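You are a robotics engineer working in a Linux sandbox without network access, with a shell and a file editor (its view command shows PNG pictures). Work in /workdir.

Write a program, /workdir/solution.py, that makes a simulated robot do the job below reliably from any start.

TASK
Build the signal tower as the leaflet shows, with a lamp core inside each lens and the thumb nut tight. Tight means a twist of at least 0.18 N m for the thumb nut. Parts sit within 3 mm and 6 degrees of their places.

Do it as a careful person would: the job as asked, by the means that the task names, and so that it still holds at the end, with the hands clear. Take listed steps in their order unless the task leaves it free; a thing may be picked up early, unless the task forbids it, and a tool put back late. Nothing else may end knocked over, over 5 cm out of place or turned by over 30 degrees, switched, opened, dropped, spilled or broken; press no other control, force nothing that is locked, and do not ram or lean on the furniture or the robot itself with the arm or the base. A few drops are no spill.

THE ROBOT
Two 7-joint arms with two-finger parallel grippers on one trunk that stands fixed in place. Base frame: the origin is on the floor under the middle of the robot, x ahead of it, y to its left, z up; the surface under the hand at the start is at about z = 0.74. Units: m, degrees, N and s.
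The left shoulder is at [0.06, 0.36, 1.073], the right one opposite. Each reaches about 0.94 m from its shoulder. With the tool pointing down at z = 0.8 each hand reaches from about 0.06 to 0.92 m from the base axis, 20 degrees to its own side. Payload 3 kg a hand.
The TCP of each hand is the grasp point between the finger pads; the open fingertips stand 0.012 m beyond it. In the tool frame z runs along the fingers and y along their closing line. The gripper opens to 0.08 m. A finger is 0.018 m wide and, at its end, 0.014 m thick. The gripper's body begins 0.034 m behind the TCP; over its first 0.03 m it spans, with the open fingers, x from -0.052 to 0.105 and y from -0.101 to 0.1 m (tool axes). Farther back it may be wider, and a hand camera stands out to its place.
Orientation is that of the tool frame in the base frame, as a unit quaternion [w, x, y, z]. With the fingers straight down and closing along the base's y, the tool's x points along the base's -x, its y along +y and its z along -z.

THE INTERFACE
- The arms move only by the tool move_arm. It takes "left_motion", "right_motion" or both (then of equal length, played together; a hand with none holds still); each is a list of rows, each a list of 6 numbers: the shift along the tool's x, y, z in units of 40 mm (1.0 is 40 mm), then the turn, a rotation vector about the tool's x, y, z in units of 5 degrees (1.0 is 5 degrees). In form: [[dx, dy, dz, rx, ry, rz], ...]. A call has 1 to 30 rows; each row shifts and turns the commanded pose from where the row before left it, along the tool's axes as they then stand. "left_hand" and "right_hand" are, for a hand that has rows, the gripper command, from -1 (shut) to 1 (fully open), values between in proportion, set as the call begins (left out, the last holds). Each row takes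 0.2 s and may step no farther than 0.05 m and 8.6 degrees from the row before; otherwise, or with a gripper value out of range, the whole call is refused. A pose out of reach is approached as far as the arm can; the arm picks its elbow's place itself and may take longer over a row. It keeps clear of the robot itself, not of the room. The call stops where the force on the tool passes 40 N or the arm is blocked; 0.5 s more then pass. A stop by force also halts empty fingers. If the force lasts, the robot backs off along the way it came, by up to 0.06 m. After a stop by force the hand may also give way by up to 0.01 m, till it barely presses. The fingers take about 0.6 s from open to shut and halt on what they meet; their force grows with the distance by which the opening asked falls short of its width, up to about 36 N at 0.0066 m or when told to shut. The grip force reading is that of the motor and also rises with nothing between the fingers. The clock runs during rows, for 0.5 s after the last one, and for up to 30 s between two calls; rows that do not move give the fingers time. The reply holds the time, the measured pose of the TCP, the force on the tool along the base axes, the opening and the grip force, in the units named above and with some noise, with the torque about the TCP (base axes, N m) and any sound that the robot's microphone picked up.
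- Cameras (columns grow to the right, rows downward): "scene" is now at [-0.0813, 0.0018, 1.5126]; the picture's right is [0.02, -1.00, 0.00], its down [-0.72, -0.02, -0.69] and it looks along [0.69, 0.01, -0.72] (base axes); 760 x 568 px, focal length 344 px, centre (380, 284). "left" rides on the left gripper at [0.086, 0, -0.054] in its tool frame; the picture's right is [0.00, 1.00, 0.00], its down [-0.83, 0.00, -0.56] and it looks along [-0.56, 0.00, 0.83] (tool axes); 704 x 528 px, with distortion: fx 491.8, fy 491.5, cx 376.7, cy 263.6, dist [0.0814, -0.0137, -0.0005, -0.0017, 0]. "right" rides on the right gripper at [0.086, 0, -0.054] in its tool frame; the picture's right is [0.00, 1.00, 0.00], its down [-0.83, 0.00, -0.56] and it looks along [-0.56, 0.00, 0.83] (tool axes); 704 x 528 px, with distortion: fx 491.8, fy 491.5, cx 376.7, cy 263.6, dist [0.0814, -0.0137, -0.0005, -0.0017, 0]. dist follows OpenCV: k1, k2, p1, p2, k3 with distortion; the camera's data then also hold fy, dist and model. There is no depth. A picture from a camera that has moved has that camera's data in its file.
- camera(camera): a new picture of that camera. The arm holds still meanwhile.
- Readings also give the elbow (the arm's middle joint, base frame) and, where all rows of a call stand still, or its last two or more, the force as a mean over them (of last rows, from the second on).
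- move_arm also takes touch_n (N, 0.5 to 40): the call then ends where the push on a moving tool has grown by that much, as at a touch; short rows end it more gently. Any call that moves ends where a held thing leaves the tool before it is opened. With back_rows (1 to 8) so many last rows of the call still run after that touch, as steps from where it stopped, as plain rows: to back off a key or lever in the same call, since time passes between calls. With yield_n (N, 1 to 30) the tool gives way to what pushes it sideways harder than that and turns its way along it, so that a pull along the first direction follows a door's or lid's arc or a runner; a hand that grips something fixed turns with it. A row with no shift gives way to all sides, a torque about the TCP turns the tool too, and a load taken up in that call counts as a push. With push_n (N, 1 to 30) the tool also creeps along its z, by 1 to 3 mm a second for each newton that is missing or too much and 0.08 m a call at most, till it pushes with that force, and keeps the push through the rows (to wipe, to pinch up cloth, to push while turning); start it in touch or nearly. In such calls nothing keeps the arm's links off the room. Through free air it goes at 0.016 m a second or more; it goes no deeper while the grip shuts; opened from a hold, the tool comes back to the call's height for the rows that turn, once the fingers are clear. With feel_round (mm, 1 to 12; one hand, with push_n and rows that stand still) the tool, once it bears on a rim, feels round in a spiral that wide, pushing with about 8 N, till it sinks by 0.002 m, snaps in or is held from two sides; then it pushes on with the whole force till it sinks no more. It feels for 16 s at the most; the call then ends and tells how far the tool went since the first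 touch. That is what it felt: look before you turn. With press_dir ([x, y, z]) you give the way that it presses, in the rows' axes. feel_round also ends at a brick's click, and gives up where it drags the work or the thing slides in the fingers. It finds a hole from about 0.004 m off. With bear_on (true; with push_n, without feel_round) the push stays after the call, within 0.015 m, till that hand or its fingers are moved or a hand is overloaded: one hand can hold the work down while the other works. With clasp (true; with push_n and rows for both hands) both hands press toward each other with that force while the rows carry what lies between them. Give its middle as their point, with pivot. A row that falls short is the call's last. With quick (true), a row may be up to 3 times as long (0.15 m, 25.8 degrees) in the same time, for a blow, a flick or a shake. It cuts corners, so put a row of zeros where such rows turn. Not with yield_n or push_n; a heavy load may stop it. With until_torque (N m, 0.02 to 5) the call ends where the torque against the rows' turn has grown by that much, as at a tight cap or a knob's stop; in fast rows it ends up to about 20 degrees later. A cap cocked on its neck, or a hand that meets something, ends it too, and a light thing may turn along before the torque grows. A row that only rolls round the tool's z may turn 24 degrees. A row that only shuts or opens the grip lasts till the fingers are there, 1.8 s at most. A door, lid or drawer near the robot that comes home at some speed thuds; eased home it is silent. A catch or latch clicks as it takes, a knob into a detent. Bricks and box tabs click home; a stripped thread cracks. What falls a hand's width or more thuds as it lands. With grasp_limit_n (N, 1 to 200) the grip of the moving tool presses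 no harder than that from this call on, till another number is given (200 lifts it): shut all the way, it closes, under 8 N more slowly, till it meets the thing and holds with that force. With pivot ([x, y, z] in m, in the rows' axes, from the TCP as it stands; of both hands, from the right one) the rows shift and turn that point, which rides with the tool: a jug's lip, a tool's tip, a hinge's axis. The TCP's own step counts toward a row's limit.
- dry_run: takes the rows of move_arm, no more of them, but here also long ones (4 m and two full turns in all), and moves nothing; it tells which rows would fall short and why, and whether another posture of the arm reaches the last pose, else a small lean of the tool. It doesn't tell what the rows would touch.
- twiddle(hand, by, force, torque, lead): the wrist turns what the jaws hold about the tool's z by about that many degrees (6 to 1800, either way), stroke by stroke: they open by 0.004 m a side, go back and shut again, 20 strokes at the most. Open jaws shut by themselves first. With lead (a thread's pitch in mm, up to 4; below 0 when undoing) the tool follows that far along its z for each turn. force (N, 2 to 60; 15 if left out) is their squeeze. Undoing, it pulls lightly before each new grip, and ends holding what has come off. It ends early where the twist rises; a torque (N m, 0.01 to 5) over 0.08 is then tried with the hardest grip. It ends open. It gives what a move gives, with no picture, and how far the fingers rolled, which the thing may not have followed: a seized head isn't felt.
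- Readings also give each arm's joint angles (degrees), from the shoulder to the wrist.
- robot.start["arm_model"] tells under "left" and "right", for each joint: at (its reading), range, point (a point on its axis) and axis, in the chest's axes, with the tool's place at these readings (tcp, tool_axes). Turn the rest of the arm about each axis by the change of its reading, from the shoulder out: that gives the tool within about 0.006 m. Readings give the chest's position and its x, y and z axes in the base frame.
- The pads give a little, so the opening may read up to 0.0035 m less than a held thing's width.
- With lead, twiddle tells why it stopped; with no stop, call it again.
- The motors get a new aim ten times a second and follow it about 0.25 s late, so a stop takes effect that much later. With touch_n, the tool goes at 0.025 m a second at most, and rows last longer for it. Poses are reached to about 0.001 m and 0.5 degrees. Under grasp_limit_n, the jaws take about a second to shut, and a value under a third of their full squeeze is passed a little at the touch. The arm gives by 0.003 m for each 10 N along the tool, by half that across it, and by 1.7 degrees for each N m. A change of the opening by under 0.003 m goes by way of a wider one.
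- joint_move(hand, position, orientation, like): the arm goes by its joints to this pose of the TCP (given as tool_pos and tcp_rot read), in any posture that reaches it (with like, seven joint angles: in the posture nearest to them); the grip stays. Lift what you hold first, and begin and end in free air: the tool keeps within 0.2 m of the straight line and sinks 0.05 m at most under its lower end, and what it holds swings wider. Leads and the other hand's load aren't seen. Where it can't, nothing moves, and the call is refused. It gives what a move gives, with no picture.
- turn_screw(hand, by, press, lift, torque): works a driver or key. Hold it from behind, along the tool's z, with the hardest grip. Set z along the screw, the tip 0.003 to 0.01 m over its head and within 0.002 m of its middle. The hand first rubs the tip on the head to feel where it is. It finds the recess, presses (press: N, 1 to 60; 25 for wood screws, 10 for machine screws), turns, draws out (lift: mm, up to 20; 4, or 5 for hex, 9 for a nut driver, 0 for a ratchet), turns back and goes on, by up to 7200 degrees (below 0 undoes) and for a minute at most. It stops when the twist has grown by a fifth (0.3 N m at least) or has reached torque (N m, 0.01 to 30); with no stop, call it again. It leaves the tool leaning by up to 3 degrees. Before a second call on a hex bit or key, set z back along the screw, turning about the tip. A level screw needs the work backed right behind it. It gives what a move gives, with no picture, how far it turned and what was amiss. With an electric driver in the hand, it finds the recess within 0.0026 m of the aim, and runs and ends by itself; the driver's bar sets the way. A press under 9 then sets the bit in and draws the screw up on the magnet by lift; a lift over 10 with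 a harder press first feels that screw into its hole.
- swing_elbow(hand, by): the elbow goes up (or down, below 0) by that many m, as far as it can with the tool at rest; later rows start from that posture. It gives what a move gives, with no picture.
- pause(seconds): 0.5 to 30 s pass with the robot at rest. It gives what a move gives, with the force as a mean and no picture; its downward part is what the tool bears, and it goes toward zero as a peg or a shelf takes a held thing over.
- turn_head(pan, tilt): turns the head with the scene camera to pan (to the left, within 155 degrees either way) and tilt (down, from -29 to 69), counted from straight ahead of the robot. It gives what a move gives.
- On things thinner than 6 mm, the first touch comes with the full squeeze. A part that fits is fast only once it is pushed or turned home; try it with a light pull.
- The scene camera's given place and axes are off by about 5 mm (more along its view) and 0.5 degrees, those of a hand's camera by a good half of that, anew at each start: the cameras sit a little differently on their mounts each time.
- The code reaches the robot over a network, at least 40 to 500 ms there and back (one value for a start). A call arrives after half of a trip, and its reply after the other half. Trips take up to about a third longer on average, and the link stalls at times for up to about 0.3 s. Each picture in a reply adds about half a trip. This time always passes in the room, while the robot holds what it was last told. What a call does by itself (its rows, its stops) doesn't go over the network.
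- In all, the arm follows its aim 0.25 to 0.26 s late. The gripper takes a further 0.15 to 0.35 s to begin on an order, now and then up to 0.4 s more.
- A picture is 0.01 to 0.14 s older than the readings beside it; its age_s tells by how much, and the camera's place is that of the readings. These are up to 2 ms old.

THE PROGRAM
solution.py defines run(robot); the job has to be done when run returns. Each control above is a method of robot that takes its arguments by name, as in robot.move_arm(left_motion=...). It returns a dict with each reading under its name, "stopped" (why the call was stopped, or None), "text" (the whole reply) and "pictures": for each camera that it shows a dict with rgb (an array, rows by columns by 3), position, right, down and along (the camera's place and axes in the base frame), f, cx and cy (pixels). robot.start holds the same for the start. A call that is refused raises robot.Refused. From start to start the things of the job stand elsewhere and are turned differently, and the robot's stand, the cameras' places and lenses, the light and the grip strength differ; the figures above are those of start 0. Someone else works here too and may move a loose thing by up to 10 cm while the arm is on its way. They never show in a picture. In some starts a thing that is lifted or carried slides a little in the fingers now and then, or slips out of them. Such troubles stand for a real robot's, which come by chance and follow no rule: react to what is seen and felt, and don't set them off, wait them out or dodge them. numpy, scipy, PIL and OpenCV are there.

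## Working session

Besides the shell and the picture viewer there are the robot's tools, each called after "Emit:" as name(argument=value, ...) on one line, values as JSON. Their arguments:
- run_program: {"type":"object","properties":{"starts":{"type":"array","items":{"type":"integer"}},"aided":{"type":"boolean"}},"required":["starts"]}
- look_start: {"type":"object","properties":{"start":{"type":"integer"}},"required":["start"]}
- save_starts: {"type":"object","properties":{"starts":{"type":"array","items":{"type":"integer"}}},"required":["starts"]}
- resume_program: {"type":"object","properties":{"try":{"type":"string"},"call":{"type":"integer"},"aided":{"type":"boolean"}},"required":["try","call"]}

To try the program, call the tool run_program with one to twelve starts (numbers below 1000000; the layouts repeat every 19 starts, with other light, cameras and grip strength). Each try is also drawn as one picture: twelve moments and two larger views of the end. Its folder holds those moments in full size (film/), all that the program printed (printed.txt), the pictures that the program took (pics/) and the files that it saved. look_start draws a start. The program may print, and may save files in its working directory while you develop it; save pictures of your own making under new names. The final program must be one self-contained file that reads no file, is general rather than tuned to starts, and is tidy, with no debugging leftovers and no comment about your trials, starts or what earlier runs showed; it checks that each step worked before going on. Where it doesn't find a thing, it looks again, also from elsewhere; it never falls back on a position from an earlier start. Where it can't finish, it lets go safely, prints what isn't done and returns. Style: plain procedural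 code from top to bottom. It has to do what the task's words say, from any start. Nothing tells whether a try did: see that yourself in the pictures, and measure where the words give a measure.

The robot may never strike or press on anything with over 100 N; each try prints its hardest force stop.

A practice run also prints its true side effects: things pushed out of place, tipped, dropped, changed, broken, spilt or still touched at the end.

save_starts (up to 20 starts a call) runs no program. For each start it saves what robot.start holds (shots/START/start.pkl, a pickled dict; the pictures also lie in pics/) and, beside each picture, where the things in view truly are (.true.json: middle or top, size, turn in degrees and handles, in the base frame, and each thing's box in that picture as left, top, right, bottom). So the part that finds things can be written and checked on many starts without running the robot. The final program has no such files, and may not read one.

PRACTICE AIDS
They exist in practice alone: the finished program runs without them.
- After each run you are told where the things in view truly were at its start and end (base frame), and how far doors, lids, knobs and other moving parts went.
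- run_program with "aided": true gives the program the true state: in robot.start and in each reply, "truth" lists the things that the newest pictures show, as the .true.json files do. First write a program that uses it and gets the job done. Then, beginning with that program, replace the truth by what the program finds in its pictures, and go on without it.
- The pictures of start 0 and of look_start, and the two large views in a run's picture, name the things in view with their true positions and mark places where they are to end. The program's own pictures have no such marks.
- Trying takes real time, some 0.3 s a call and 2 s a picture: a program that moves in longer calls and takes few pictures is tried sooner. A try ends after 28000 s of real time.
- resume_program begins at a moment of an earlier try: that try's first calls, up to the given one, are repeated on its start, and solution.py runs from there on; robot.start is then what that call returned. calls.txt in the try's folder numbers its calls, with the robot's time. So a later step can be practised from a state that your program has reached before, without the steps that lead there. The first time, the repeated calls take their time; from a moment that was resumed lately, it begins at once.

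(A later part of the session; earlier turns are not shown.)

```bash
cd /workdir && ls && wc -l src/* dev/* && cat dev/build.sh && cat src/10_head.py
```

```text
dev
pics
runs
shots
solution.py
src
start0
    59 src/10_head.py
   252 src/20_vision.py
   282 src/30_arm.py
    95 src/35_plan.py
   157 src/40_survey.py
   194 src/50_work.py
    46 src/90_run.py
  1085 dev/_all.py
    56 dev/base.py
     5 dev/build.sh
     1 dev/cal6.npy
     1 dev/cal6_left.npy
     1 dev/cal6_right.npy
    39 dev/cam.py
    59 dev/fit0.py
    28 dev/kin.py
    39 dev/lib.py
    12 dev/mos.py
     1 dev/mount0L.npy
    23 dev/r_collect.py
    17 dev/resume.py
    69 dev/t_cal.py
    16 dev/t_cal2.py
    23 dev/t_cal3.py
    26 dev/t_detect.py
    46 dev/t_dim.py
    27 dev/t_survey.py
    20 dev/trace.py
  2679 total
#!/bin/bash
# build.sh dev|final
cd /workdir
if [ "$1" = final ]; then cat src/[0-9]*.py | grep -v '#D$' > solution.py; else cat src/[0-9]*.py dev/trace.py $2 > solution.py; fi
python -m pyflakes solution.py 2>/dev/null; python -c "import ast;ast.parse(open('/workdir/solution.py').read())"; wc -l solution.py
"""Builds the signal tower: threads the parts on the rod in the leaflet's order and tightens the nut.

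All parts are round, so each is found and measured by fitting its drawn outline to the edges in
the hand cameras' pictures. Lengths are in metres and angles in degrees, unless marked otherwise.
"""
import cv2
import numpy as np
from scipy.ndimage import binary_erosion, distance_transform_edt, gaussian_filter1d, label, maximum_filter
from scipy.spatial.transform import Rotation

MM = 0.001
UP = np.array([0.0, 0.0, 1.0])
HANDS = ("left", "right")

# The hand camera on its mount, in the tool frame (columns: right, down, along).
CAMERA_AT = np.array([0.0862, 0.0, -0.0542])
CAMERA_AXES = np.array([[0.0, -0.82693, -0.56231], [1.0, 0.0, 0.0], [0.0, -0.56231, 0.82693]])
TABLE_BLUE = np.array([103.0, 125.0, 146.0])

# Shapes in mm, as circles (radius, height over the underside): those that make the outline, those
# that show on top, and those whose near half shows. The face is a flat ring (inner, outer, height).
LENS = {"outline": [(24.9, 0), (24.9, 30)], "marks": [(22.2, 30)], "creases": [], "face": (22, 25, 30)}
SHAPES = {
    "lamp core": {"colour": "white", "outline": [(11, 0), (11, 22.7)], "marks": [(3.55, 22.2)],
                  "creases": [(11, 22.5)], "face": (5, 10, 23)},
    "green lens": {"colour": "green", **LENS},
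    "orange lens": {"colour": "amber", **LENS},
    "red lens": {"colour": "red", **LENS},
    "divider disc": {"colour": "black", "outline": [(25.5, 3.3), (25.5, 10.8), (19.8, 14)], "marks": [(4.6, 14)],
                     "creases": [(21.3, 11.3)], "face": (6, 24, 12)},
    "buzzer": {"colour": "grey", "outline": [(25, 3), (25, 24.1), (24.5, 24.6)], "marks": [(3.6, 24.6)],
               "creases": [(25, 24.1)], "face": (6, 24, 25)},
    "top cover": {"colour": "black", "outline": [(25, 0), (25, 9), (11, 14)], "marks": [(3.6, 14)],
                  "creases": [(25, 9)], "face": (6, 24, 10)},
    "thumb nut": {"colour": "amber", "outline": [(9, 0), (12.6, 4.7), (12.6, 15.8)], "marks": [(4.1, 15.8)],
                  "creases": [(12.6, 15.7)], "face": (5, 12, 16)},
    "base": {"colour": "black", "outline": [(44.85, 0), (44.85, 5), (43.9, 6), (25, 35.5)], "marks": [],
             "creases": [], "face": (8, 43, 7)},
}
ROD = [(2.9, 40), (2.9, 188.8), (2.2, 189.8)]
THREAD = [(2.9, 172), (2.9, 188.8), (2.2, 189.8)]

ROD_TOP = 0.190
TABLE_Z = 0.74

# The leaflet's steps: the part, and the height of its underside over the table when it is home.
STEPS = [("lamp core", 0.038), ("green lens", 0.035), ("divider disc", 0.0618),
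         ("lamp core", 0.0758), ("orange lens", 0.0728), ("divider disc", 0.0997),
         ("lamp core", 0.1137), ("red lens", 0.1107), ("buzzer", 0.1376),
         ("top cover", 0.1624), ("thumb nut", 0.1763)]

# With the tool leaning this far, the rod passes in front of the hand, so a lens is taken to its seat.
LENS_LEAN = 62
GRIP_FORCE = 20.0
NUT_TORQUE = 0.26


class Trouble(Exception):
    """A step could not be done."""
```

```bash
cd /workdir && cat src/20_vision.py
```

```text
# ---------------------------------------------------------------- pictures

def turn(axis, degrees):
    return Rotation.from_euler(axis, degrees, degrees=True).as_matrix()


def upright(place):
    return np.array(place, float), np.eye(3)


def size_of(name):
    """A part's width and height."""
    return np.max(SHAPES[name]["outline"], axis=0) * [2 * MM, MM]


def colour_masks(rgb):
    """One mask for each colour of the job, from a picture that is balanced on the table."""
    hsv = cv2.cvtColor(cv2.GaussianBlur(rgb, (0, 0), 0.8), cv2.COLOR_RGB2HSV)
    hue, sat, val = hsv[..., 0], hsv[..., 1], hsv[..., 2]
    blue = (hue > 185) & (hue < 240)
    masks = {"table": blue & (sat > 0.17) & (sat < 0.55) & (val > 62),
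             "green": (hue > 90) & (hue < 175) & (sat > 0.35),
             "amber": (hue > 16) & (hue < 62) & (sat > 0.38),
             "red": ((hue > 325) | (hue < 14)) & (sat > 0.35),
             "white": (sat < 0.17) & (val > 135),
             "grey": (sat < 0.15) & (val > 80) & (val < 175),
             "black": ((sat < 0.17) & (val < 105)) | ((sat < 0.4) & (val < 55))}
    return {name: mask.astype(np.float32) for name, mask in masks.items()}


def remount(view, mount):
    """The view as it is with the camera shifted and turned on its mount."""
    at, axes = view["given"]
    return {**view, "at": at + axes @ mount[:3], "axes": axes @ Rotation.from_rotvec(mount[3:]).as_matrix()}


def make_view(picture, mount):
    rgb = picture["rgb"].astype(np.float32)
    blue = (rgb[..., 2] > 1.15 * rgb[..., 0]) & (rgb[..., 2] > 1.04 * rgb[..., 1]) & (rgb[..., 2] > 60)
    if blue.mean() > 0.03:
        rgb *= (TABLE_BLUE / np.median(rgb[blue], axis=0)).astype(np.float32)
    at = np.array(picture["position"], float)
    axes = Rotation.from_matrix(np.array([picture["right"], picture["down"], picture["along"]]).T).as_matrix()
    tool_axes = axes @ CAMERA_AXES.T
    view = {"rgb": rgb, "masks": colour_masks(rgb), "given": (at, axes),
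            "tool": (at - tool_axes @ CAMERA_AT, tool_axes),
            "focal": np.array([picture["f"], picture.get("fy", picture["f"])]),
            "centre": np.array([picture["cx"], picture["cy"]]), "dist": picture.get("dist", np.zeros(5))}
    return remount(view, mount)


def project(view, points):
    local = (points - view["at"]) @ view["axes"]
    depth = np.maximum(local[..., 2], 1e-3)
    x, y = np.clip(local[..., 0] / depth, -1.5, 1.5), np.clip(local[..., 1] / depth, -1.5, 1.5)
    k1, k2, p1, p2, k3 = view["dist"]
    r2 = x * x + y * y
    gain = 1 + r2 * (k1 + r2 * (k2 + r2 * k3))
    bent = np.stack([x * gain + 2 * p1 * x * y + p2 * (r2 + 2 * x * x),
                     y * gain + p1 * (r2 + 2 * y * y) + 2 * p2 * x * y], axis=-1)
    return bent * view["focal"] + view["centre"]


def sample(image, pixels):
    """The image at a 2-d array of pixel places; zero outside."""
    pixels = pixels.astype(np.float32)
    return cv2.remap(image, pixels[..., 0], pixels[..., 1], cv2.INTER_LINEAR)


def in_picture(view, pixels, margin=4):
    size = np.array(view["rgb"].shape[1::-1])
    return np.all((pixels > margin) & (pixels < size - 1 - margin), axis=-1)


# ---------------------------------------------------------------- fitting shapes to edges

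def circle(radius, height, count):
    angle = np.arange(count) * 2 * np.pi / count
    return np.stack([radius * np.cos(angle), radius * np.sin(angle), np.full(count, height)], axis=1) * MM


def normals_of(start, end):
    step = end - start
    return np.stack([step[:, 1], -step[:, 0]], axis=1) / np.maximum(np.linalg.norm(step, axis=1), 1e-9)[:, None]


def outline_points(view, circles, pose, count=72):
    """Points of a round body that lie on its outline in the picture, and the outward normals there."""
    points = np.concatenate([circle(radius, height, 96) for radius, height in circles])
    pixels = project(view, pose[0] + points @ pose[1].T)
    hull = cv2.convexHull(pixels.astype(np.float32), clockwise=False, returnPoints=False).ravel()
    after = np.roll(hull, -1)
    ends = np.concatenate([[0], np.cumsum(np.linalg.norm(pixels[after] - pixels[hull], axis=1))])
    where = np.interp((np.arange(count) + 0.5) * ends[-1] / count, ends, np.arange(len(ends)))
    side = np.minimum(where.astype(int), len(hull) - 1)
    share = (where - side)[:, None]
    first, second = hull[side], after[side]
    return points[first] * (1 - share) + points[second] * share, normals_of(pixels[first], pixels[second])


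def covered(view, pixels, circles, pose):
    """Which pixels lie on a round body or close beside it."""
    points, normals = outline_points(view, circles, pose)
    limits = np.sum(project(view, pose[0] + points @ pose[1].T) * normals, axis=1)
    return np.all(pixels @ normals.T < limits + 4, axis=-1)


def mark_points(view, points, pose):
    """The points of a circle, and its normals in the picture."""
    pixels = project(view, pose[0] + points @ pose[1].T)
    return points, normals_of(np.roll(pixels, 1, axis=0), np.roll(pixels, -1, axis=0))


def find_edges(view, pixels, normals, reach, colour=None):
    """The best edge along each normal within reach pixels, and its strength.

    With a colour, edges that have it on the inside and not on the outside are preferred."""
    steps = np.arange(-np.ceil(reach) - 3, np.ceil(reach) + 3.01, 0.5)
    lines = pixels[:, None] + steps[None, :, None] * normals[:, None]
    slope = 2 * np.linalg.norm(gaussian_filter1d(sample(view["rgb"], lines), 1.5, axis=1, order=1), axis=2)
    merit = np.sqrt(slope) * np.exp(-0.5 * (steps / reach) ** 2) * in_picture(view, lines)
    if colour:
        member = sample(view["masks"][colour], lines)
        merit *= (0.4 + np.roll(member, 5, axis=1)) * (1.4 - np.roll(member, -5, axis=1))
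    merit *= (slope >= np.roll(slope, 1, axis=1)) & (slope >= np.roll(slope, -1, axis=1))
    rows, best = np.arange(len(pixels)), merit[:, 6:-6].argmax(axis=1) + 6
    before, peak, after = (slope[rows, best + shift] for shift in (-1, 0, 1))
    offset = steps[best] + np.clip(0.25 * (before - after) / np.minimum(before - 2 * peak + after, -1e-6), -0.5, 0.5)
    return pixels + offset[:, None] * normals, peak * (merit[rows, best] > 0)


def match(view, pose, points, normals, reach, colour=None):
    """Pairs points of a body with edges in the picture."""
    edges, strength = find_edges(view, project(view, pose[0] + points @ pose[1].T), normals, reach, colour)
    return {"points": points, "normals": normals, "edges": edges, "weight": np.clip((strength - 1.5) / 4, 0, 1)}


def misfit(view, pose, pairs):
    pixels = project(view, pose[0] + pairs["points"] @ pose[1].T)
    return np.sum((pixels - pairs["edges"]) * pairs["normals"], axis=1)


def agreement(view, pose, pairs, within=1.2):
    """The share of the points in the picture that lie on a clear edge."""
    shown = in_picture(view, project(view, pose[0] + pairs["points"] @ pose[1].T))
    good = (np.abs(misfit(view, pose, pairs)) < within) & (pairs["weight"] > 0.3) & shown
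    return good.sum() / max(shown.sum(), 0.6 * len(shown))


def solve(errors_at, weights, values, scale):
    """One robust least-squares step for values that are counted in units of their prior spread."""
    errors = errors_at(values)
    slopes = np.stack([(errors_at(values + nudge) - errors) / 0.01 for nudge in np.eye(len(values)) * 0.01], axis=1)
    step = np.zeros(len(values))
    for _ in range(8):
        weighted = slopes.T * (weights / (1 + ((errors + slopes @ step) / scale) ** 2))
        step = -np.linalg.solve(weighted @ slopes + np.eye(len(values)), weighted @ errors + values)
    return values + step


def shifted(pose, change):
    return pose[0] + change[:3], Rotation.from_rotvec(change[3:6]).as_matrix() @ pose[1]


def match_shape(view, shape, pose, reach):
    pairs = [match(view, pose, *outline_points(view, shape["outline"], pose), reach, shape["colour"])]
    for radius, height in shape["marks"]:
        points = circle(radius, height, 48 if radius > 10 else 20)
        pairs.append(match(view, pose, *mark_points(view, points, pose), min(reach, 5)))
    for radius, height in shape["creases"]:
        points, normals = mark_points(view, circle(radius, height, 60), pose)
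        near = np.argsort(points @ pose[1].T @ (pose[0] - view["at"]))[:18]
        pairs.append(match(view, pose, points[near], normals[near], min(reach, 3)))
    return pairs


def fit_shape(views, shape, pose, freedom, reach):
    """Fits a part's pose (middle of its underside, axes) to the views, starting within reach (m).

    Each row of freedom is one way in which the pose may change (shift, turn in radians), as long
    as it is likely to. Returns the pose and a score from 0 to 1 for how well it then agrees."""
    values = np.zeros(len(freedom))
    pixels = reach * views[0]["focal"][0] / np.linalg.norm(pose[0] - views[0]["at"])
    for window in np.geomspace(max(pixels, 3.0), 1.5, 3 if pixels < 6 else 5):
        now = shifted(pose, values @ freedom)
        found = [(view, pairs) for view in views for pairs in match_shape(view, shape, now, window)]
        weights = np.concatenate([pairs["weight"] for _, pairs in found])

        def errors_at(x):
            trial = shifted(pose, x @ freedom)
            return np.concatenate([misfit(view, trial, pairs) for view, pairs in found])
        values = solve(errors_at, weights, values, max(0.5, window / 4))
    now = shifted(pose, values @ freedom)
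    scores = np.mean([[agreement(view, now, pairs) for pairs in match_shape(view, shape, now, 2.5)]
                      for view in views], axis=0)
    return now, float(np.average(scores, weights=[0.65, 0.25, 0.1][:len(scores)]))


def freedom_of(flat, height=0.0, tilt=0.0):
    return np.diag([flat, flat, height, np.radians(tilt), np.radians(tilt), 0.0])[[flat > 0] * 2 + [height > 0]
                                                                                  + [tilt > 0] * 2 + [False]]


# ---------------------------------------------------------------- finding parts on the table

def flat_grid(low, high, step, height):
    x, y = np.meshgrid(np.arange(low[0], high[0], step), np.arange(low[1], high[1], step), indexing="ij")
    return np.stack([x, y, np.full_like(x, height)], axis=-1)


def ring_kernel(inner, outer):
    steps = np.arange(-np.ceil(outer), np.ceil(outer) + 1)
    distance = np.hypot(*np.meshgrid(steps, steps))
    kernel = np.clip(outer + 0.5 - distance, 0, 1) * np.clip(distance - inner + 0.5, 0, 1)
    return (kernel / kernel.sum()).astype(np.float32)


def colour_contrast(view, name, pose):
    """How much of the part's top has its colour, and how much of the band round its outline has."""
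    shape = SHAPES[name]
    inner, outer, height = shape["face"]
    mask = view["masks"][shape["colour"]]
    face = np.concatenate([circle(radius, height, 24) for radius in np.linspace(inner, outer, 4)[1:3]])
    band, _ = outline_points(view, [(radius + 4, level) for radius, level in shape["outline"]], pose)
    return [float(sample(mask, project(view, pose[0] + points @ pose[1].T)[None]).mean()) for points in (face, band)]


def detect(view, name, table_z, low, high):
    """Upright parts of one kind between the corners low and high, as (score, place), best first."""
    shape, step = SHAPES[name], 2.5
    inner, outer, height = shape["face"]
    grid = flat_grid(np.array(low) - 0.06, np.array(high) + 0.06, step * MM, table_z + height * MM)
    pixels = project(view, grid)
    own, table = sample(view["masks"][shape["colour"]], pixels), sample(view["masks"]["table"], pixels)
    around = ring_kernel((outer + 4) / step, (outer + 12) / step)
    fill = cv2.filter2D(own, -1, ring_kernel(inner / step, outer / step))
    merit = (fill - 0.7 * cv2.filter2D(own, -1, around)) * (cv2.filter2D(table, -1, around) > 0.2)
    inside = np.all((grid[..., :2] >= low) & (grid[..., :2] <= high), axis=-1)
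    peaks = np.argwhere((merit == maximum_filter(merit, int(outer / step) + 3)) & (merit > 0.4) & inside)
    found = []
    for row, column in sorted(peaks, key=lambda peak: -merit[tuple(peak)])[:8]:
        start = np.array([*grid[row, column, :2], table_z])
        if colour_contrast(view, name, upright(start))[1] > 0.6:
            continue
        pose, score = fit_shape([view], shape, upright(start), freedom_of(0.01, 0.002), 0.005)
        face, band = colour_contrast(view, name, pose)
        score *= min(1.0, face / 0.8) * min(1.0, 1.3 - band)
        if score > 0.45 and all(np.linalg.norm(pose[0] - place) > 0.012 for _, place in found):
            found.append((score, pose[0]))
    return sorted(found, key=lambda item: -item[0])
```

```bash
cd /workdir && cat src/30_arm.py
```

```text
# ---------------------------------------------------------------- the arm's shape and room to move

def tool_axes(heading, lean):
    """The tool with its camera toward heading; a lean tips the fingers that way and the camera up."""
    return turn("z", heading) @ turn("y", -lean) @ np.diag([1.0, -1.0, -1.0])


def forward(job, hand, joints):
    """The tool's place and axes for these joint angles, and each joint's point and axis."""
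    model = job["arm_model"][hand]
    points, axes = np.array(model["point"]) + job["chest"], np.array(model["axis"])
    turns = Rotation.from_rotvec(axes * np.radians(joints - model["at"])[:, None]).as_matrix()
    rotation, shift = np.eye(3), np.zeros(3)
    for index, joint in enumerate(turns):
        pivot = rotation @ points[index] + shift
        axes[index] = rotation @ axes[index]
        rotation = rotation @ joint
        shift = pivot - rotation @ points[index]
        points[index] = pivot
    return rotation @ (model["tcp"] + job["chest"]) + shift, rotation @ np.array(model["tool_axes"]).T, points, axes


def inverse(job, hand, place, axes, joints):
    """Joint angles near the given ones that reach a pose with the same swing of the elbow, or None."""
    for _ in range(16):
        at, now, points, lines = forward(job, hand, joints)
        error = np.concatenate([place - at, 0.3 * Rotation.from_matrix(axes @ now.T).as_rotvec()])
        if np.linalg.norm(error) < 0.002:
            return joints
        slopes = np.vstack([np.cross(lines, at - points).T, 0.3 * lines.T]) * [1, 1, 0, 1, 1, 1, 1]
        step = np.degrees(slopes.T @ np.linalg.solve(slopes @ slopes.T + 3e-4 * np.eye(6), error))
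        joints = joints + step * min(1.0, 25 / np.abs(step).max())
    return None


def shoulder_of(job, hand):
    return job["chest"] + job["arm_model"][hand]["point"][0]


def bearing(job, hand, place):
    offset = place - shoulder_of(job, hand)
    return np.degrees(np.arctan2(offset[1], offset[0]))


def posture(job, hand, place, axes, swing=0):
    """Joint angles for a pose, well inside the joints' ranges and with the wrist bent, or None."""
    if np.linalg.norm(place - 0.23 * axes[:, 2] - shoulder_of(job, hand)) > 0.81:
        return None
    model = job["arm_model"][hand]
    joints = np.array([bearing(job, hand, place) * model["axis"][0][2], 35, 0, 100, 0, 45, 0])
    _, plain, _, lines = forward(job, hand, joints)
    tip = Rotation.align_vectors([plain[:, 2]], [axes[:, 2]])[0].as_matrix()
    joints[6] = np.degrees(Rotation.from_matrix(tip @ axes @ plain.T).as_rotvec() @ lines[6])
    joints[[0, 2]] += -0.8 * swing, swing
    joints = inverse(job, hand, place, axes, joints)
    if joints is None:
        return None
    low, high = np.array(model["range"]).T
    joints[6] = (joints[6] - (low[6] + high[6]) / 2 + 180) % 360 - 180 + (low[6] + high[6]) / 2
    usable = np.all((joints > low + 14) & (joints < high - 14)) and joints[3] > 38 and joints[5] > 14
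    return joints if usable else None


def strain(joints):
    """How awkward a posture is: the arm stretched, the wrist straight or a joint near its end."""
    return (2 * max(0, 60 - joints[3]) + 1.5 * max(0, 45 - joints[5]) + 0.5 * max(0, abs(joints[4]) - 70)
            + max(0, abs(joints[6] + 45) - 120))


def hand_boxes(opening):
    """The gripper in its own frame, in mm and for y >= 0, as boxes (middle, half size): fingertip first."""
    side = opening / MM / 2
    return np.array([[0, side + 7, 1, 9, 7, 11], [0, side + 17, -22, 11, 10, 12], [0, 0, -70, 21, 101, 36],
                     [-38, 0, -65, 14, 17, 20], [90, 0, -65, 18, 15, 17], [55, 0, -82, 30, 8, 15],
                     [0, 40, -125, 45, 50, 20]])


def hand_clearance(cloud, place, axes, opening):
    """The least distance between the obstacle points and the gripper, up to 0.05 m."""
    local = (cloud - place) @ axes / MM
    local[:, 1] = np.abs(local[:, 1])
    least = 50.0
    for box in hand_boxes(opening):
        excess = np.abs(local - box[:3]) - box[3:]
        excess = excess[excess.max(axis=1) < least]
        distances = np.linalg.norm(np.maximum(excess, 0), axis=1) + np.minimum(excess.max(axis=1), 0)
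        least = distances.min(initial=least)
    return least * MM


def bar_distance(points, start, end, radius):
    line = end - start
    share = np.clip((points - start) @ line / (line @ line), 0, 1)
    return np.linalg.norm(points - start - share[:, None] * line, axis=1) - radius


def arm_clearance(job, hand, cloud, joints):
    """The least distance between the obstacle points and the wrist or the forearm, up to 0.05 m."""
    place, axes, points, lines = forward(job, hand, joints)
    wrist, inward = points[4], lines[5] * (-1 if hand == "left" else 1)
    forearm = wrist + 0.22 * lines[4] * np.sign((points[3] - wrist) @ lines[4])
    bars = [(place - 0.15 * axes[:, 2], place - 0.25 * axes[:, 2], 0.048), (wrist, place - 0.207 * axes[:, 2], 0.05),
            (wrist, wrist + 0.085 * inward, 0.052), (wrist + 0.08 * inward, forearm + 0.02 * inward, 0.047),
            (forearm, points[3], 0.06)]
    return min(bar_distance(cloud, *bar).min(initial=0.05) for bar in bars)


def crowding(room):
    return 300 * max(0.0, 1 - room / 0.025) ** 2


def stance(job, hand, cloud, place, axes):
    """How awkward it is to come straight down to a pose (infinite where the arm can't), and the elbow's swing."""
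    best = np.inf, 0
    for swing in 0, 25, -25, 50, -50:
        low = posture(job, hand, place, axes, swing)
        high = None if low is None else posture(job, hand, np.append(place[:2], safe_level(job)), axes, swing)
        if high is None and swing == 0:
            break
        room = 0 if high is None else arm_clearance(job, hand, cloud, low)
        if room > 0.006:
            best = min(best, (max(strain(low), strain(high)) + crowding(room - 0.004) + 0.6 * abs(swing), swing))
        if room > 0.025:
            break
    return best


def body_points(place, width, height):
    """Points on the side and the top of an upright cylinder."""
    radius, levels = width / 2 / MM, np.linspace(0, height, int(height / 0.008) + 2) / MM
    rings = [circle(radius, level, max(4, int(radius))) for level in levels]
    return place + np.concatenate(rings + [circle(radius / 2, height / MM, 8)])


def obstacles(job, but=None, tower=True):
    """Points on all that the arm must keep off, except one loose part."""
    clouds = [job["surroundings"]]
    if tower and job["tower"] is not None:
        sizes = (0.092, 0.01), (0.052, job["stack"]), (0.006, ROD_TOP)
        clouds += [body_points(job["tower"], *size) for size in sizes]
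    clouds += [body_points(part["place"], *size_of(part["name"])) for part in job["loose"] if part is not but]
    return np.concatenate(clouds)


def around(cloud, place, radius):
    return cloud[np.linalg.norm(cloud[:, :2] - place[:2], axis=1) < radius]


# ---------------------------------------------------------------- moving

def command(job, control, **arguments):
    """Calls the robot, keeps its readings and notices when a held part is lost."""
    reply = job["now"] = getattr(job["robot"], control)(**arguments)
    trace(job, control, arguments)  #D
    held = job["held"]
    if held and reply[held["hand"] + "_finger_gap"] < 0.5 * size_of(held["name"])[0]:
        job["held"] = None
        raise Trouble("the %s slipped out of the fingers" % held["name"])
    return reply


def look(job, hand):
    return make_view(job["robot"].camera(camera=hand)["pictures"][hand], job["mount"][hand])


def tool_pose(job, hand):
    w, x, y, z = job["now"][hand + "_tcp_rot"]
    return np.array(job["now"][hand + "_tool_pos"]), Rotation.from_quat([x, y, z, w]).as_matrix()


def reading_offset(job, hand, view):
    """What to add to a place measured in this view to get it in the terms of the tool's readings."""
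    return tool_pose(job, hand)[0] - view["tool"][0]


def rows_between(start, end, step):
    rotation = Rotation.from_matrix(start[1].T @ end[1]).as_rotvec()
    count = int(max(np.linalg.norm(end[0] - start[0]) / step, np.degrees(np.linalg.norm(rotation)) / 8)) + 1
    rows = []
    for index in range(count):
        axes = start[1] @ Rotation.from_rotvec(rotation * index / count).as_matrix()
        shift = axes.T @ (end[0] - start[0]) / count
        rows.append(np.concatenate([shift / 0.04, np.degrees(rotation) / count / 5]).tolist())
    return rows


def follow(job, hand, poses, step=0.04, opening=None, **options):
    """Moves the tool through the poses and lets it come to rest; returns whether nothing stopped it."""
    path = [tool_pose(job, hand)] + list(poses)
    rows = [row for start, end in zip(path, path[1:]) for row in rows_between(start, end, step)] + [[0.0] * 6]
    if opening is not None:
        options[hand + "_hand"] = float(np.clip(opening / 0.04 - 1, -1, 1))
    for first in range(0, len(rows), 30):
        if command(job, "move_arm", **{hand + "_motion": rows[first:first + 30]}, **options)["stopped"]:
            return False
    return True


def shift_by(job, hand, shift, **options):
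    place, axes = tool_pose(job, hand)
    return follow(job, hand, [(place + shift, axes)], **options)


def settle(job, hand, place, axes, within=0.6 * MM, tries=4):
    """Closes in on a pose by the readings; returns the distance that is left."""
    for attempt in range(tries + 1):
        at, now = tool_pose(job, hand)
        left = np.linalg.norm((place - at) * [1, 1, 0.5])
        askew = np.degrees(Rotation.from_matrix(axes @ now.T).magnitude()) > 0.5
        if (left < within and not askew) or attempt == tries:
            trace(job, "settled", {"tries": attempt, "left": (place - at) / MM})  #D
            return left
        if not follow(job, hand, [(at + (place - at) * (1.0 if left > 0.002 else 0.8), axes if askew else now)], 0.02):
            raise Trouble("the %s hand met something" % hand)


def set_grip(job, hand, opening, force=GRIP_FORCE):
    """Sets the opening (0 grips); returns the opening that the fingers reach."""
    job["held"] = None
    order = {hand + "_motion": [[0.0] * 6], hand + "_hand": float(np.clip(opening / 0.04 - 1, -1, 1))}
    return command(job, "move_arm", grasp_limit_n=force, **order)[hand + "_finger_gap"]


def safe_level(job):
    return job["table"] + ROD_TOP + 0.05


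def crossing(job, hand, place, axes, level):
    """Poses at one height from over the tool to over a place, turning as the joints would."""
    at, now = tool_pose(job, hand)
    first = np.array(job["now"][hand + "_joint angles"])
    last = posture(job, hand, np.append(place[:2], level), axes)
    if last is None:
        last = posture(job, hand, place, axes)
    if last is None:
        raise Trouble("a pose is out of reach")
    shares = np.linspace(0, 1, int(np.abs(last - first).max() / 25) + 3)
    turned = [forward(job, hand, first + (last - first) * share)[1] for share in shares[1:-1]]
    return [(np.append(at[:2] + (place[:2] - at[:2]) * share, level), between)
            for share, between in zip(shares, [now] + turned + [axes])]


def set_elbow(job, hand, cloud, place, axes):
    """Before going down to a pose, changes the arm's posture if the present one lacks room there."""
    joints = inverse(job, hand, place, axes, np.array(job["now"][hand + "_joint angles"]))
    if joints is not None and arm_clearance(job, hand, cloud, joints) > 0.022 and joints[5] > 20:
        return
    like = posture(job, hand, *tool_pose(job, hand), stance(job, hand, cloud, place, axes)[1])
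    if like is not None and np.abs(like - job["now"][hand + "_joint angles"]).max() > 4:
        command(job, "joint_move", hand=hand, position=list(job["now"][hand + "_tool_pos"]),
                orientation=list(job["now"][hand + "_tcp_rot"]), like=like.tolist())


def travel(job, hand, place, axes, opening=None, deeper=0.0, alone=True):
    """Goes up, across above the rod and down to a pose, from which the tool may then go deeper."""
    other = HANDS[hand == "left"]
    if alone and other in job["out"]:
        park(job, other)
    job["out"].add(hand)
    cloud, start = obstacles(job), tool_pose(job, hand)
    for level in max(safe_level(job), min(place[2], start[0][2])) + np.array([0.0, 0.04, 0.09]):
        path = crossing(job, hand, place, axes, level)
        if min(hand_clearance(cloud, *pose, 0.08) for pose in path) > 0.015:
            break
    rise = [path[0]] * 2 if start[0][2] < level - 0.002 else []
    over = np.append(place[:2], max(level, place[2])), axes
    arrived = follow(job, hand, rise + path[1:-1] + [over], opening=opening)
    if arrived and deeper:
        set_elbow(job, hand, cloud, place - deeper * UP, axes)
    if arrived and place[2] < level - 0.002:
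        arrived = follow(job, hand, [over, (place, axes)])
    if not arrived or np.linalg.norm(tool_pose(job, hand)[0] - place) > 0.012:
        raise Trouble("the %s arm did not get to where it should" % hand)


def park(job, hand):
    side = 1 if hand == "left" else -1
    place = np.array([0.46, 0.42 * side + 0.5 * job["tower"][1], job["table"] + 0.34])
    travel(job, hand, place, tool_axes(180, 0), alone=False)
    job["out"].discard(hand)
```

```bash
cd /workdir && cat src/35_plan.py src/40_survey.py
```

```text
# ---------------------------------------------------------------- choosing how to hold a part

def opening_for(name):
    return size_of(name)[0] + 0.018


def grip_pose(name, place, heading, lean):
    """The tool's pose that grips an upright part level with its top, or as low as the hand can get."""
    axes, boxes = tool_axes(heading, lean), hand_boxes(0.05)
    depths = boxes[:, 3:] @ np.abs(axes[2]) - boxes[:, :3] @ axes[2]
    height = max(min(size_of(name)[1], 0.024), (depths[0] + 2.5) * MM, (depths[1:].max() + 4) * MM)
    behind = turn("z", heading)[:, 0] * 0.006 * (lean == LENS_LEAN)
    return place - behind + height * UP, axes


def best_stance(job, hand, name, place, lean, cloud, limit=np.inf):
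    """The best heading at which to hold a part at a place, as (cost, heading), if it costs under limit."""
    options, near = [], around(cloud, place, 0.25)
    easiest = bearing(job, hand, place) + (180 if lean <= 20 else 0) + (-45 if hand == "left" else 45) * (lean <= 20)
    for heading in range(0, 360, 10):
        pose = grip_pose(name, place, heading, lean)
        room = hand_clearance(near, *pose, opening_for(name))
        if room > 0.003:
            options.append((crowding(room) + 0.1 * abs((heading - easiest + 180) % 360 - 180), heading, pose))
    best = limit, None
    for cost, heading, pose in sorted(options, key=lambda option: option[0]):
        if cost < best[0]:
            best = min(best, (cost + stance(job, hand, cloud, *pose)[0], heading), key=lambda option: option[0])
    return best if best[1] is not None else (np.inf, None)


def leans_for(name):
    if name.endswith("lens"):
        return (LENS_LEAN,)
    return (0,) if name == "thumb nut" else (0, 15, -15, 30, 45)


def plan_direct(job, part, name, seat):
    """The best way to take a part to the rod in one go, or None."""
    best, cloud, beside_rod = None, obstacles(job, but=part), obstacles(job, but=part, tower=False)
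    goal = job["tower"] + UP * (seat if name.endswith("lens") else max(seat, ROD_TOP - 0.055))
    for lean in leans_for(name):
        for hand in HANDS:
            cost = (abs(lean) * 1.2 * (lean != LENS_LEAN) + 10 * (hand not in job["out"])
                    + 40 * np.linalg.norm(part["place"] - shoulder_of(job, hand)))
            limit = best["cost"] if best else np.inf
            if cost < limit:
                extra, heading = best_stance(job, hand, name, part["place"], lean, cloud, limit - cost)
                cost += extra
            if cost < limit:
                extra, goal_heading = best_stance(job, hand, name, goal, lean, beside_rod, limit - cost)
                cost += extra
            if cost < limit:
                best = {"cost": cost, "part": part, "hand": hand, "lean": lean, "heading": heading,
                        "goal heading": goal_heading}
    return best


def plan_detour(job, part, name, seat):
    """A way to move a part to a free spot from which it can go to the rod in one go, or None."""
    cloud = obstacles(job, but=part)
    spots = job["spots"][::7]
    room = np.array([np.linalg.norm(around(cloud, spot, 0.15)[:, :2] - spot[:2], axis=1).min(initial=0.15)
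                     for spot in spots])
    merit = room - 0.25 * np.linalg.norm(spots - (job["tower"] - [0.08, 0, 0]), axis=1)
    grips = [(*best_stance(job, hand, name, part["place"], lean, cloud), hand, lean)
             for hand in HANDS for lean in (0, 15, -15, 30, 45, LENS_LEAN)]
    grips = sorted((grip for grip in grips if grip[1] is not None), key=lambda grip: grip[0] + 1.2 * abs(grip[3]))
    others = [other for other in job["loose"] if other is not part]
    for _ in range(8):
        spot = spots[merit.argmax()]
        merit[np.linalg.norm(spots - spot, axis=1) < 0.05] = -np.inf
        moved = {**part, "place": spot}
        if not grips or plan_direct({**job, "loose": others + [moved]}, moved, name, seat) is None:
            continue
        for cost, heading, hand, lean in grips:
            extra, goal_heading = best_stance(job, hand, name, spot, lean, cloud)
            if goal_heading is not None:
                return {"cost": cost + extra, "part": part, "hand": hand, "lean": lean, "heading": heading,
                        "goal heading": goal_heading, "spot": spot}
    return None


def plan_for(job, name, seat):
    """The best plan for a loose part of this kind, or None."""
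    parts = [part for part in job["loose"] if part["scores"].get(name, 0) > max(part["scores"].values()) - 0.25]
    likely = [part for part in parts if part["name"] == name and part["scores"][name] > 0.72]
    for choice in likely, [part for part in parts if not any(part is other for other in likely)]:
        for planner in plan_direct, plan_detour:
            plans = [plan for plan in (planner(job, part, name, seat) for part in choice) if plan]
            if plans:
                return min(plans, key=lambda plan: plan["cost"])
    return None


# ---------------------------------------------------------------- the survey

def overview(job, attempt):
    """Pictures from high over the table by both hands, from other places at each attempt."""
    middle = 0.1 if job["tower"] is None else job["tower"][1]
    shift = (0.0, 0.07, -0.07)[attempt % 3]
    for hand in job["out"].copy():
        if job["tower"] is not None:
            park(job, hand)
    views = []
    for x, lean in (0.47 - abs(shift) / 2, 0), (0.62, 15):
        for hand, side in zip(HANDS, (1, -1)):
            place = np.array([x, 0.75 * middle + side * (0.23 + shift * (shift > 0)) + shift, job["table"] + 0.37])
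            travel(job, hand, place, tool_axes(180, lean), opening=0.08, alone=False)
            views.append((hand, look(job, hand)))
    return views


def cluster(sightings, radius):
    """Groups (name, score, place) by place; each group is (place, list of scores by name)."""
    groups = []
    for name, score, place in sorted(sightings, key=lambda item: -item[1]):
        near = [group for group in groups if np.linalg.norm(group[0][:2] - place[:2]) < radius]
        if not near:
            groups.append((place, {}))
        (near or groups[-1:])[0][1].setdefault(name, []).append(score)
    return groups


def find_base(job):
    """Finds the base; returns the overview that shows it."""
    for attempt in range(3):
        views = overview(job, attempt)
        sightings = [("base", score, place) for _, view in views
                     for score, place in detect(view, "base", job["table"], (0.4, -0.5), (0.95, 0.6)) if score > 0.7]
        if sightings:
            place = max(cluster(sightings, 0.02), key=lambda group: sum(group[1]["base"]))[0]
            job["tower"] = np.append(place[:2], job["table"])
            return views
    raise Trouble("the base was not found")


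def match_tower(view, foot, reach, rod=True, hiding=()):
    """Pairs the base's flange and the rod with edges, except where a body (circles, pose) hides them."""
    pose = upright(foot)
    found = [match(view, pose, *outline_points(view, SHAPES["base"]["outline"], pose, 96), reach, "black")]
    if rod:
        found += [match(view, pose, *outline_points(view, circles, pose, 48), reach) for circles in (ROD, THREAD)]
    for pairs in found:
        for body in hiding:
            pairs["weight"] = pairs["weight"] * ~covered(view, project(view, foot + pairs["points"]), *body)
    return found


def fit_mount(views, foot):
    """The camera's true seat on the hand and the rod's foot, from views of the bare base."""
    spread = np.array([4, 4, 4, 7, 7, 7, 10, 10, 1.5, 300]) * MM
    values = np.zeros(len(spread))
    for reach, rod in (14, False), (6, False), (2, False), (9, True), (5, True), (3, True), (2, True), (1.5, True):
        change = values * spread
        found = [match_tower(remount(view, change[:6]), foot + change[6:9], reach, rod) for view in views]

        def errors_at(x):
            trial, errors = x * spread, []
            for view, features in zip(views, found):
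                view, pose = remount(view, trial[:6]), upright(foot + trial[6:9])
                errors += [misfit(view, pose, pairs) + trial[9] * (pairs is features[0]) for pairs in features]
            return np.concatenate(errors)
        weights = np.concatenate([pairs["weight"] for features in found for pairs in features])
        values = solve(errors_at, weights, values, max(0.5, reach / 4))
    quality = np.average(np.abs(errors_at(values)) < 1.0, weights=weights)
    return (values * spread)[:6], foot + (values * spread)[6:9], quality


def calibration_poses(job, hand):
    """Three poses over the rod that differ as much as the arm's reach allows."""
    place, poses = job["tower"] + UP * (ROD_TOP + 0.025), []
    facing = bearing(job, hand, place)
    for leans, turns in ((0, 15, 30, 45), (150, 120, 90, 60, 30)), ((30, 45), (70, 50, 30)), ((0, 15, 30, 45), (-90, -60, -30)):
        options = [tool_axes(facing + (angle if hand == "left" else -angle), lean) for lean in leans for angle in turns]
        poses += [(place, axes) for axes in options if stance(job, hand, np.zeros((0, 3)), place, axes)[0] < 40][:1]
    return poses


def calibrate(job, hand, views):
    """Measures where the hand's camera sits and where this hand finds the rod."""
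    views = [view for view in views if in_picture(view, project(view, job["tower"]), 40)]
    for pose in calibration_poses(job, hand):
        travel(job, hand, *pose, opening=0.08)
        views.append(look(job, hand))
    job["mount"][hand], job["foot"][hand], quality = fit_mount(views, job["tower"])
    trace(job, "calibrated", {"mount": job["mount"][hand] / MM, "foot": job["foot"][hand] / MM, "quality": quality})  #D
    if quality < 0.6:
        raise Trouble("the rod could not be measured")
    job["tower"] = np.mean(list(job["foot"].values()), axis=0)
    job["table"] = job["tower"][2]


def survey(job, views, names):
    take_stock(job, views, names)
    map_surroundings(job, views)


def take_stock(job, views, names):
    """Lists the loose parts of these kinds. The two kinds of black disc are told apart from close up."""
    low, high = job["tower"][:2] - [0.3, 0.6], job["tower"][:2] + [0.33, 0.6]
    tower = [(44, 0), (26, job["stack"] / MM)], upright(job["tower"])
    sightings = [(name, score, place) for view in views for name in names
                 for score, place in detect(view, name, job["table"], low, high)
                 if not covered(view, project(view, place + UP * size_of(name)[1]), *tower)]
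    job["loose"] = []
    for place, seen in cluster(sightings, 0.015):
        scores = {name: max(values) - 0.08 * (name == "top cover") for name, values in seen.items()}
        name = max(scores, key=scores.get)
        if scores[name] > 0.62 or (scores[name] > 0.5 and len(seen[name]) > 1 and name.endswith("lens")):
            job["loose"].append({"name": name, "place": np.append(place[:2], job["table"]), "scores": scores})
            trace(job, "stock", {"name": name, "place": place, "seen": {k: np.round(v, 2).tolist() for k, v in seen.items()}})  #D


def wide_areas(mask):
    _, labels, stats, _ = cv2.connectedComponentsWithStats(mask.astype(np.uint8))
    return cv2.erode(mask * (stats[labels, cv2.CC_STAT_AREA] > 6000), np.ones((7, 7)))


def map_surroundings(job, views):
    """Whatever else stands on the table: the room over each spot where no view shows a table's top."""
    step, low = 0.008, job["tower"][:2] - [0.35, 0.7]
    floor = flat_grid(low, low + [0.8, 1.4], step, job["table"])
    blue = [wide_areas(view["masks"]["table"]) for view in views]
    bare = [np.maximum(mask, wide_areas(view["masks"]["amber"])) for view, mask in zip(views, blue)]

    def seen_on(masks, points):
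        return np.any([sample(mask, project(view, points)) > 0.9 for view, mask in zip(views, masks)], axis=0)
    table = seen_on(blue, floor)
    shown = np.any([in_picture(view, project(view, floor)) for view in views], axis=0)
    known = np.linalg.norm(floor[..., :2] - job["tower"][:2], axis=-1) < 0.075
    for part in job["loose"]:
        known |= np.linalg.norm(floor[..., :2] - part["place"][:2], axis=-1) < size_of(part["name"])[0] / 2 + 0.02
    behind_edge = floor[..., 0] > np.percentile(floor[table][:, 0], 1) + 0.015
    taken = ~seen_on(bare, floor) & shown & behind_edge & ~known
    depth = floor[..., 0] - np.maximum.accumulate(np.where(taken, 0.0, floor[..., 0]), axis=0)
    bulky = taken & (maximum_filter(distance_transform_edt(taken), 7) * step > 0.02)

    # Thin things lie flat, and the bulky thing nearest to the base is the leaflet, which leans back.
    away = np.where(bulky, np.linalg.norm(floor - job["tower"], axis=-1), np.inf)
    nearest = np.unravel_index(away.argmin(), away.shape)
    things = label(bulky & (floor[..., 0] < floor[nearest][0] + 0.06))[0]
    leaflet = np.any(things == things[nearest], axis=0)
    slope = np.where(bulky, np.where(leaflet, 0.004, 0.1) + 2.2 * depth, 0.016)
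    levels = np.arange(step, 0.3, step)
    solid = np.stack([taken & (level <= slope) & ~seen_on(bare, floor + UP * (level - step)) for level in levels], -1)
    solid = np.logical_and.accumulate(solid, axis=-1)
    row, column, level = np.nonzero(solid & ~binary_erosion(solid, border_value=1))
    job["surroundings"] = floor[row, column] + UP * levels[level][:, None]
    job["spots"] = floor[binary_erosion((table | known) & behind_edge, iterations=6)]
```

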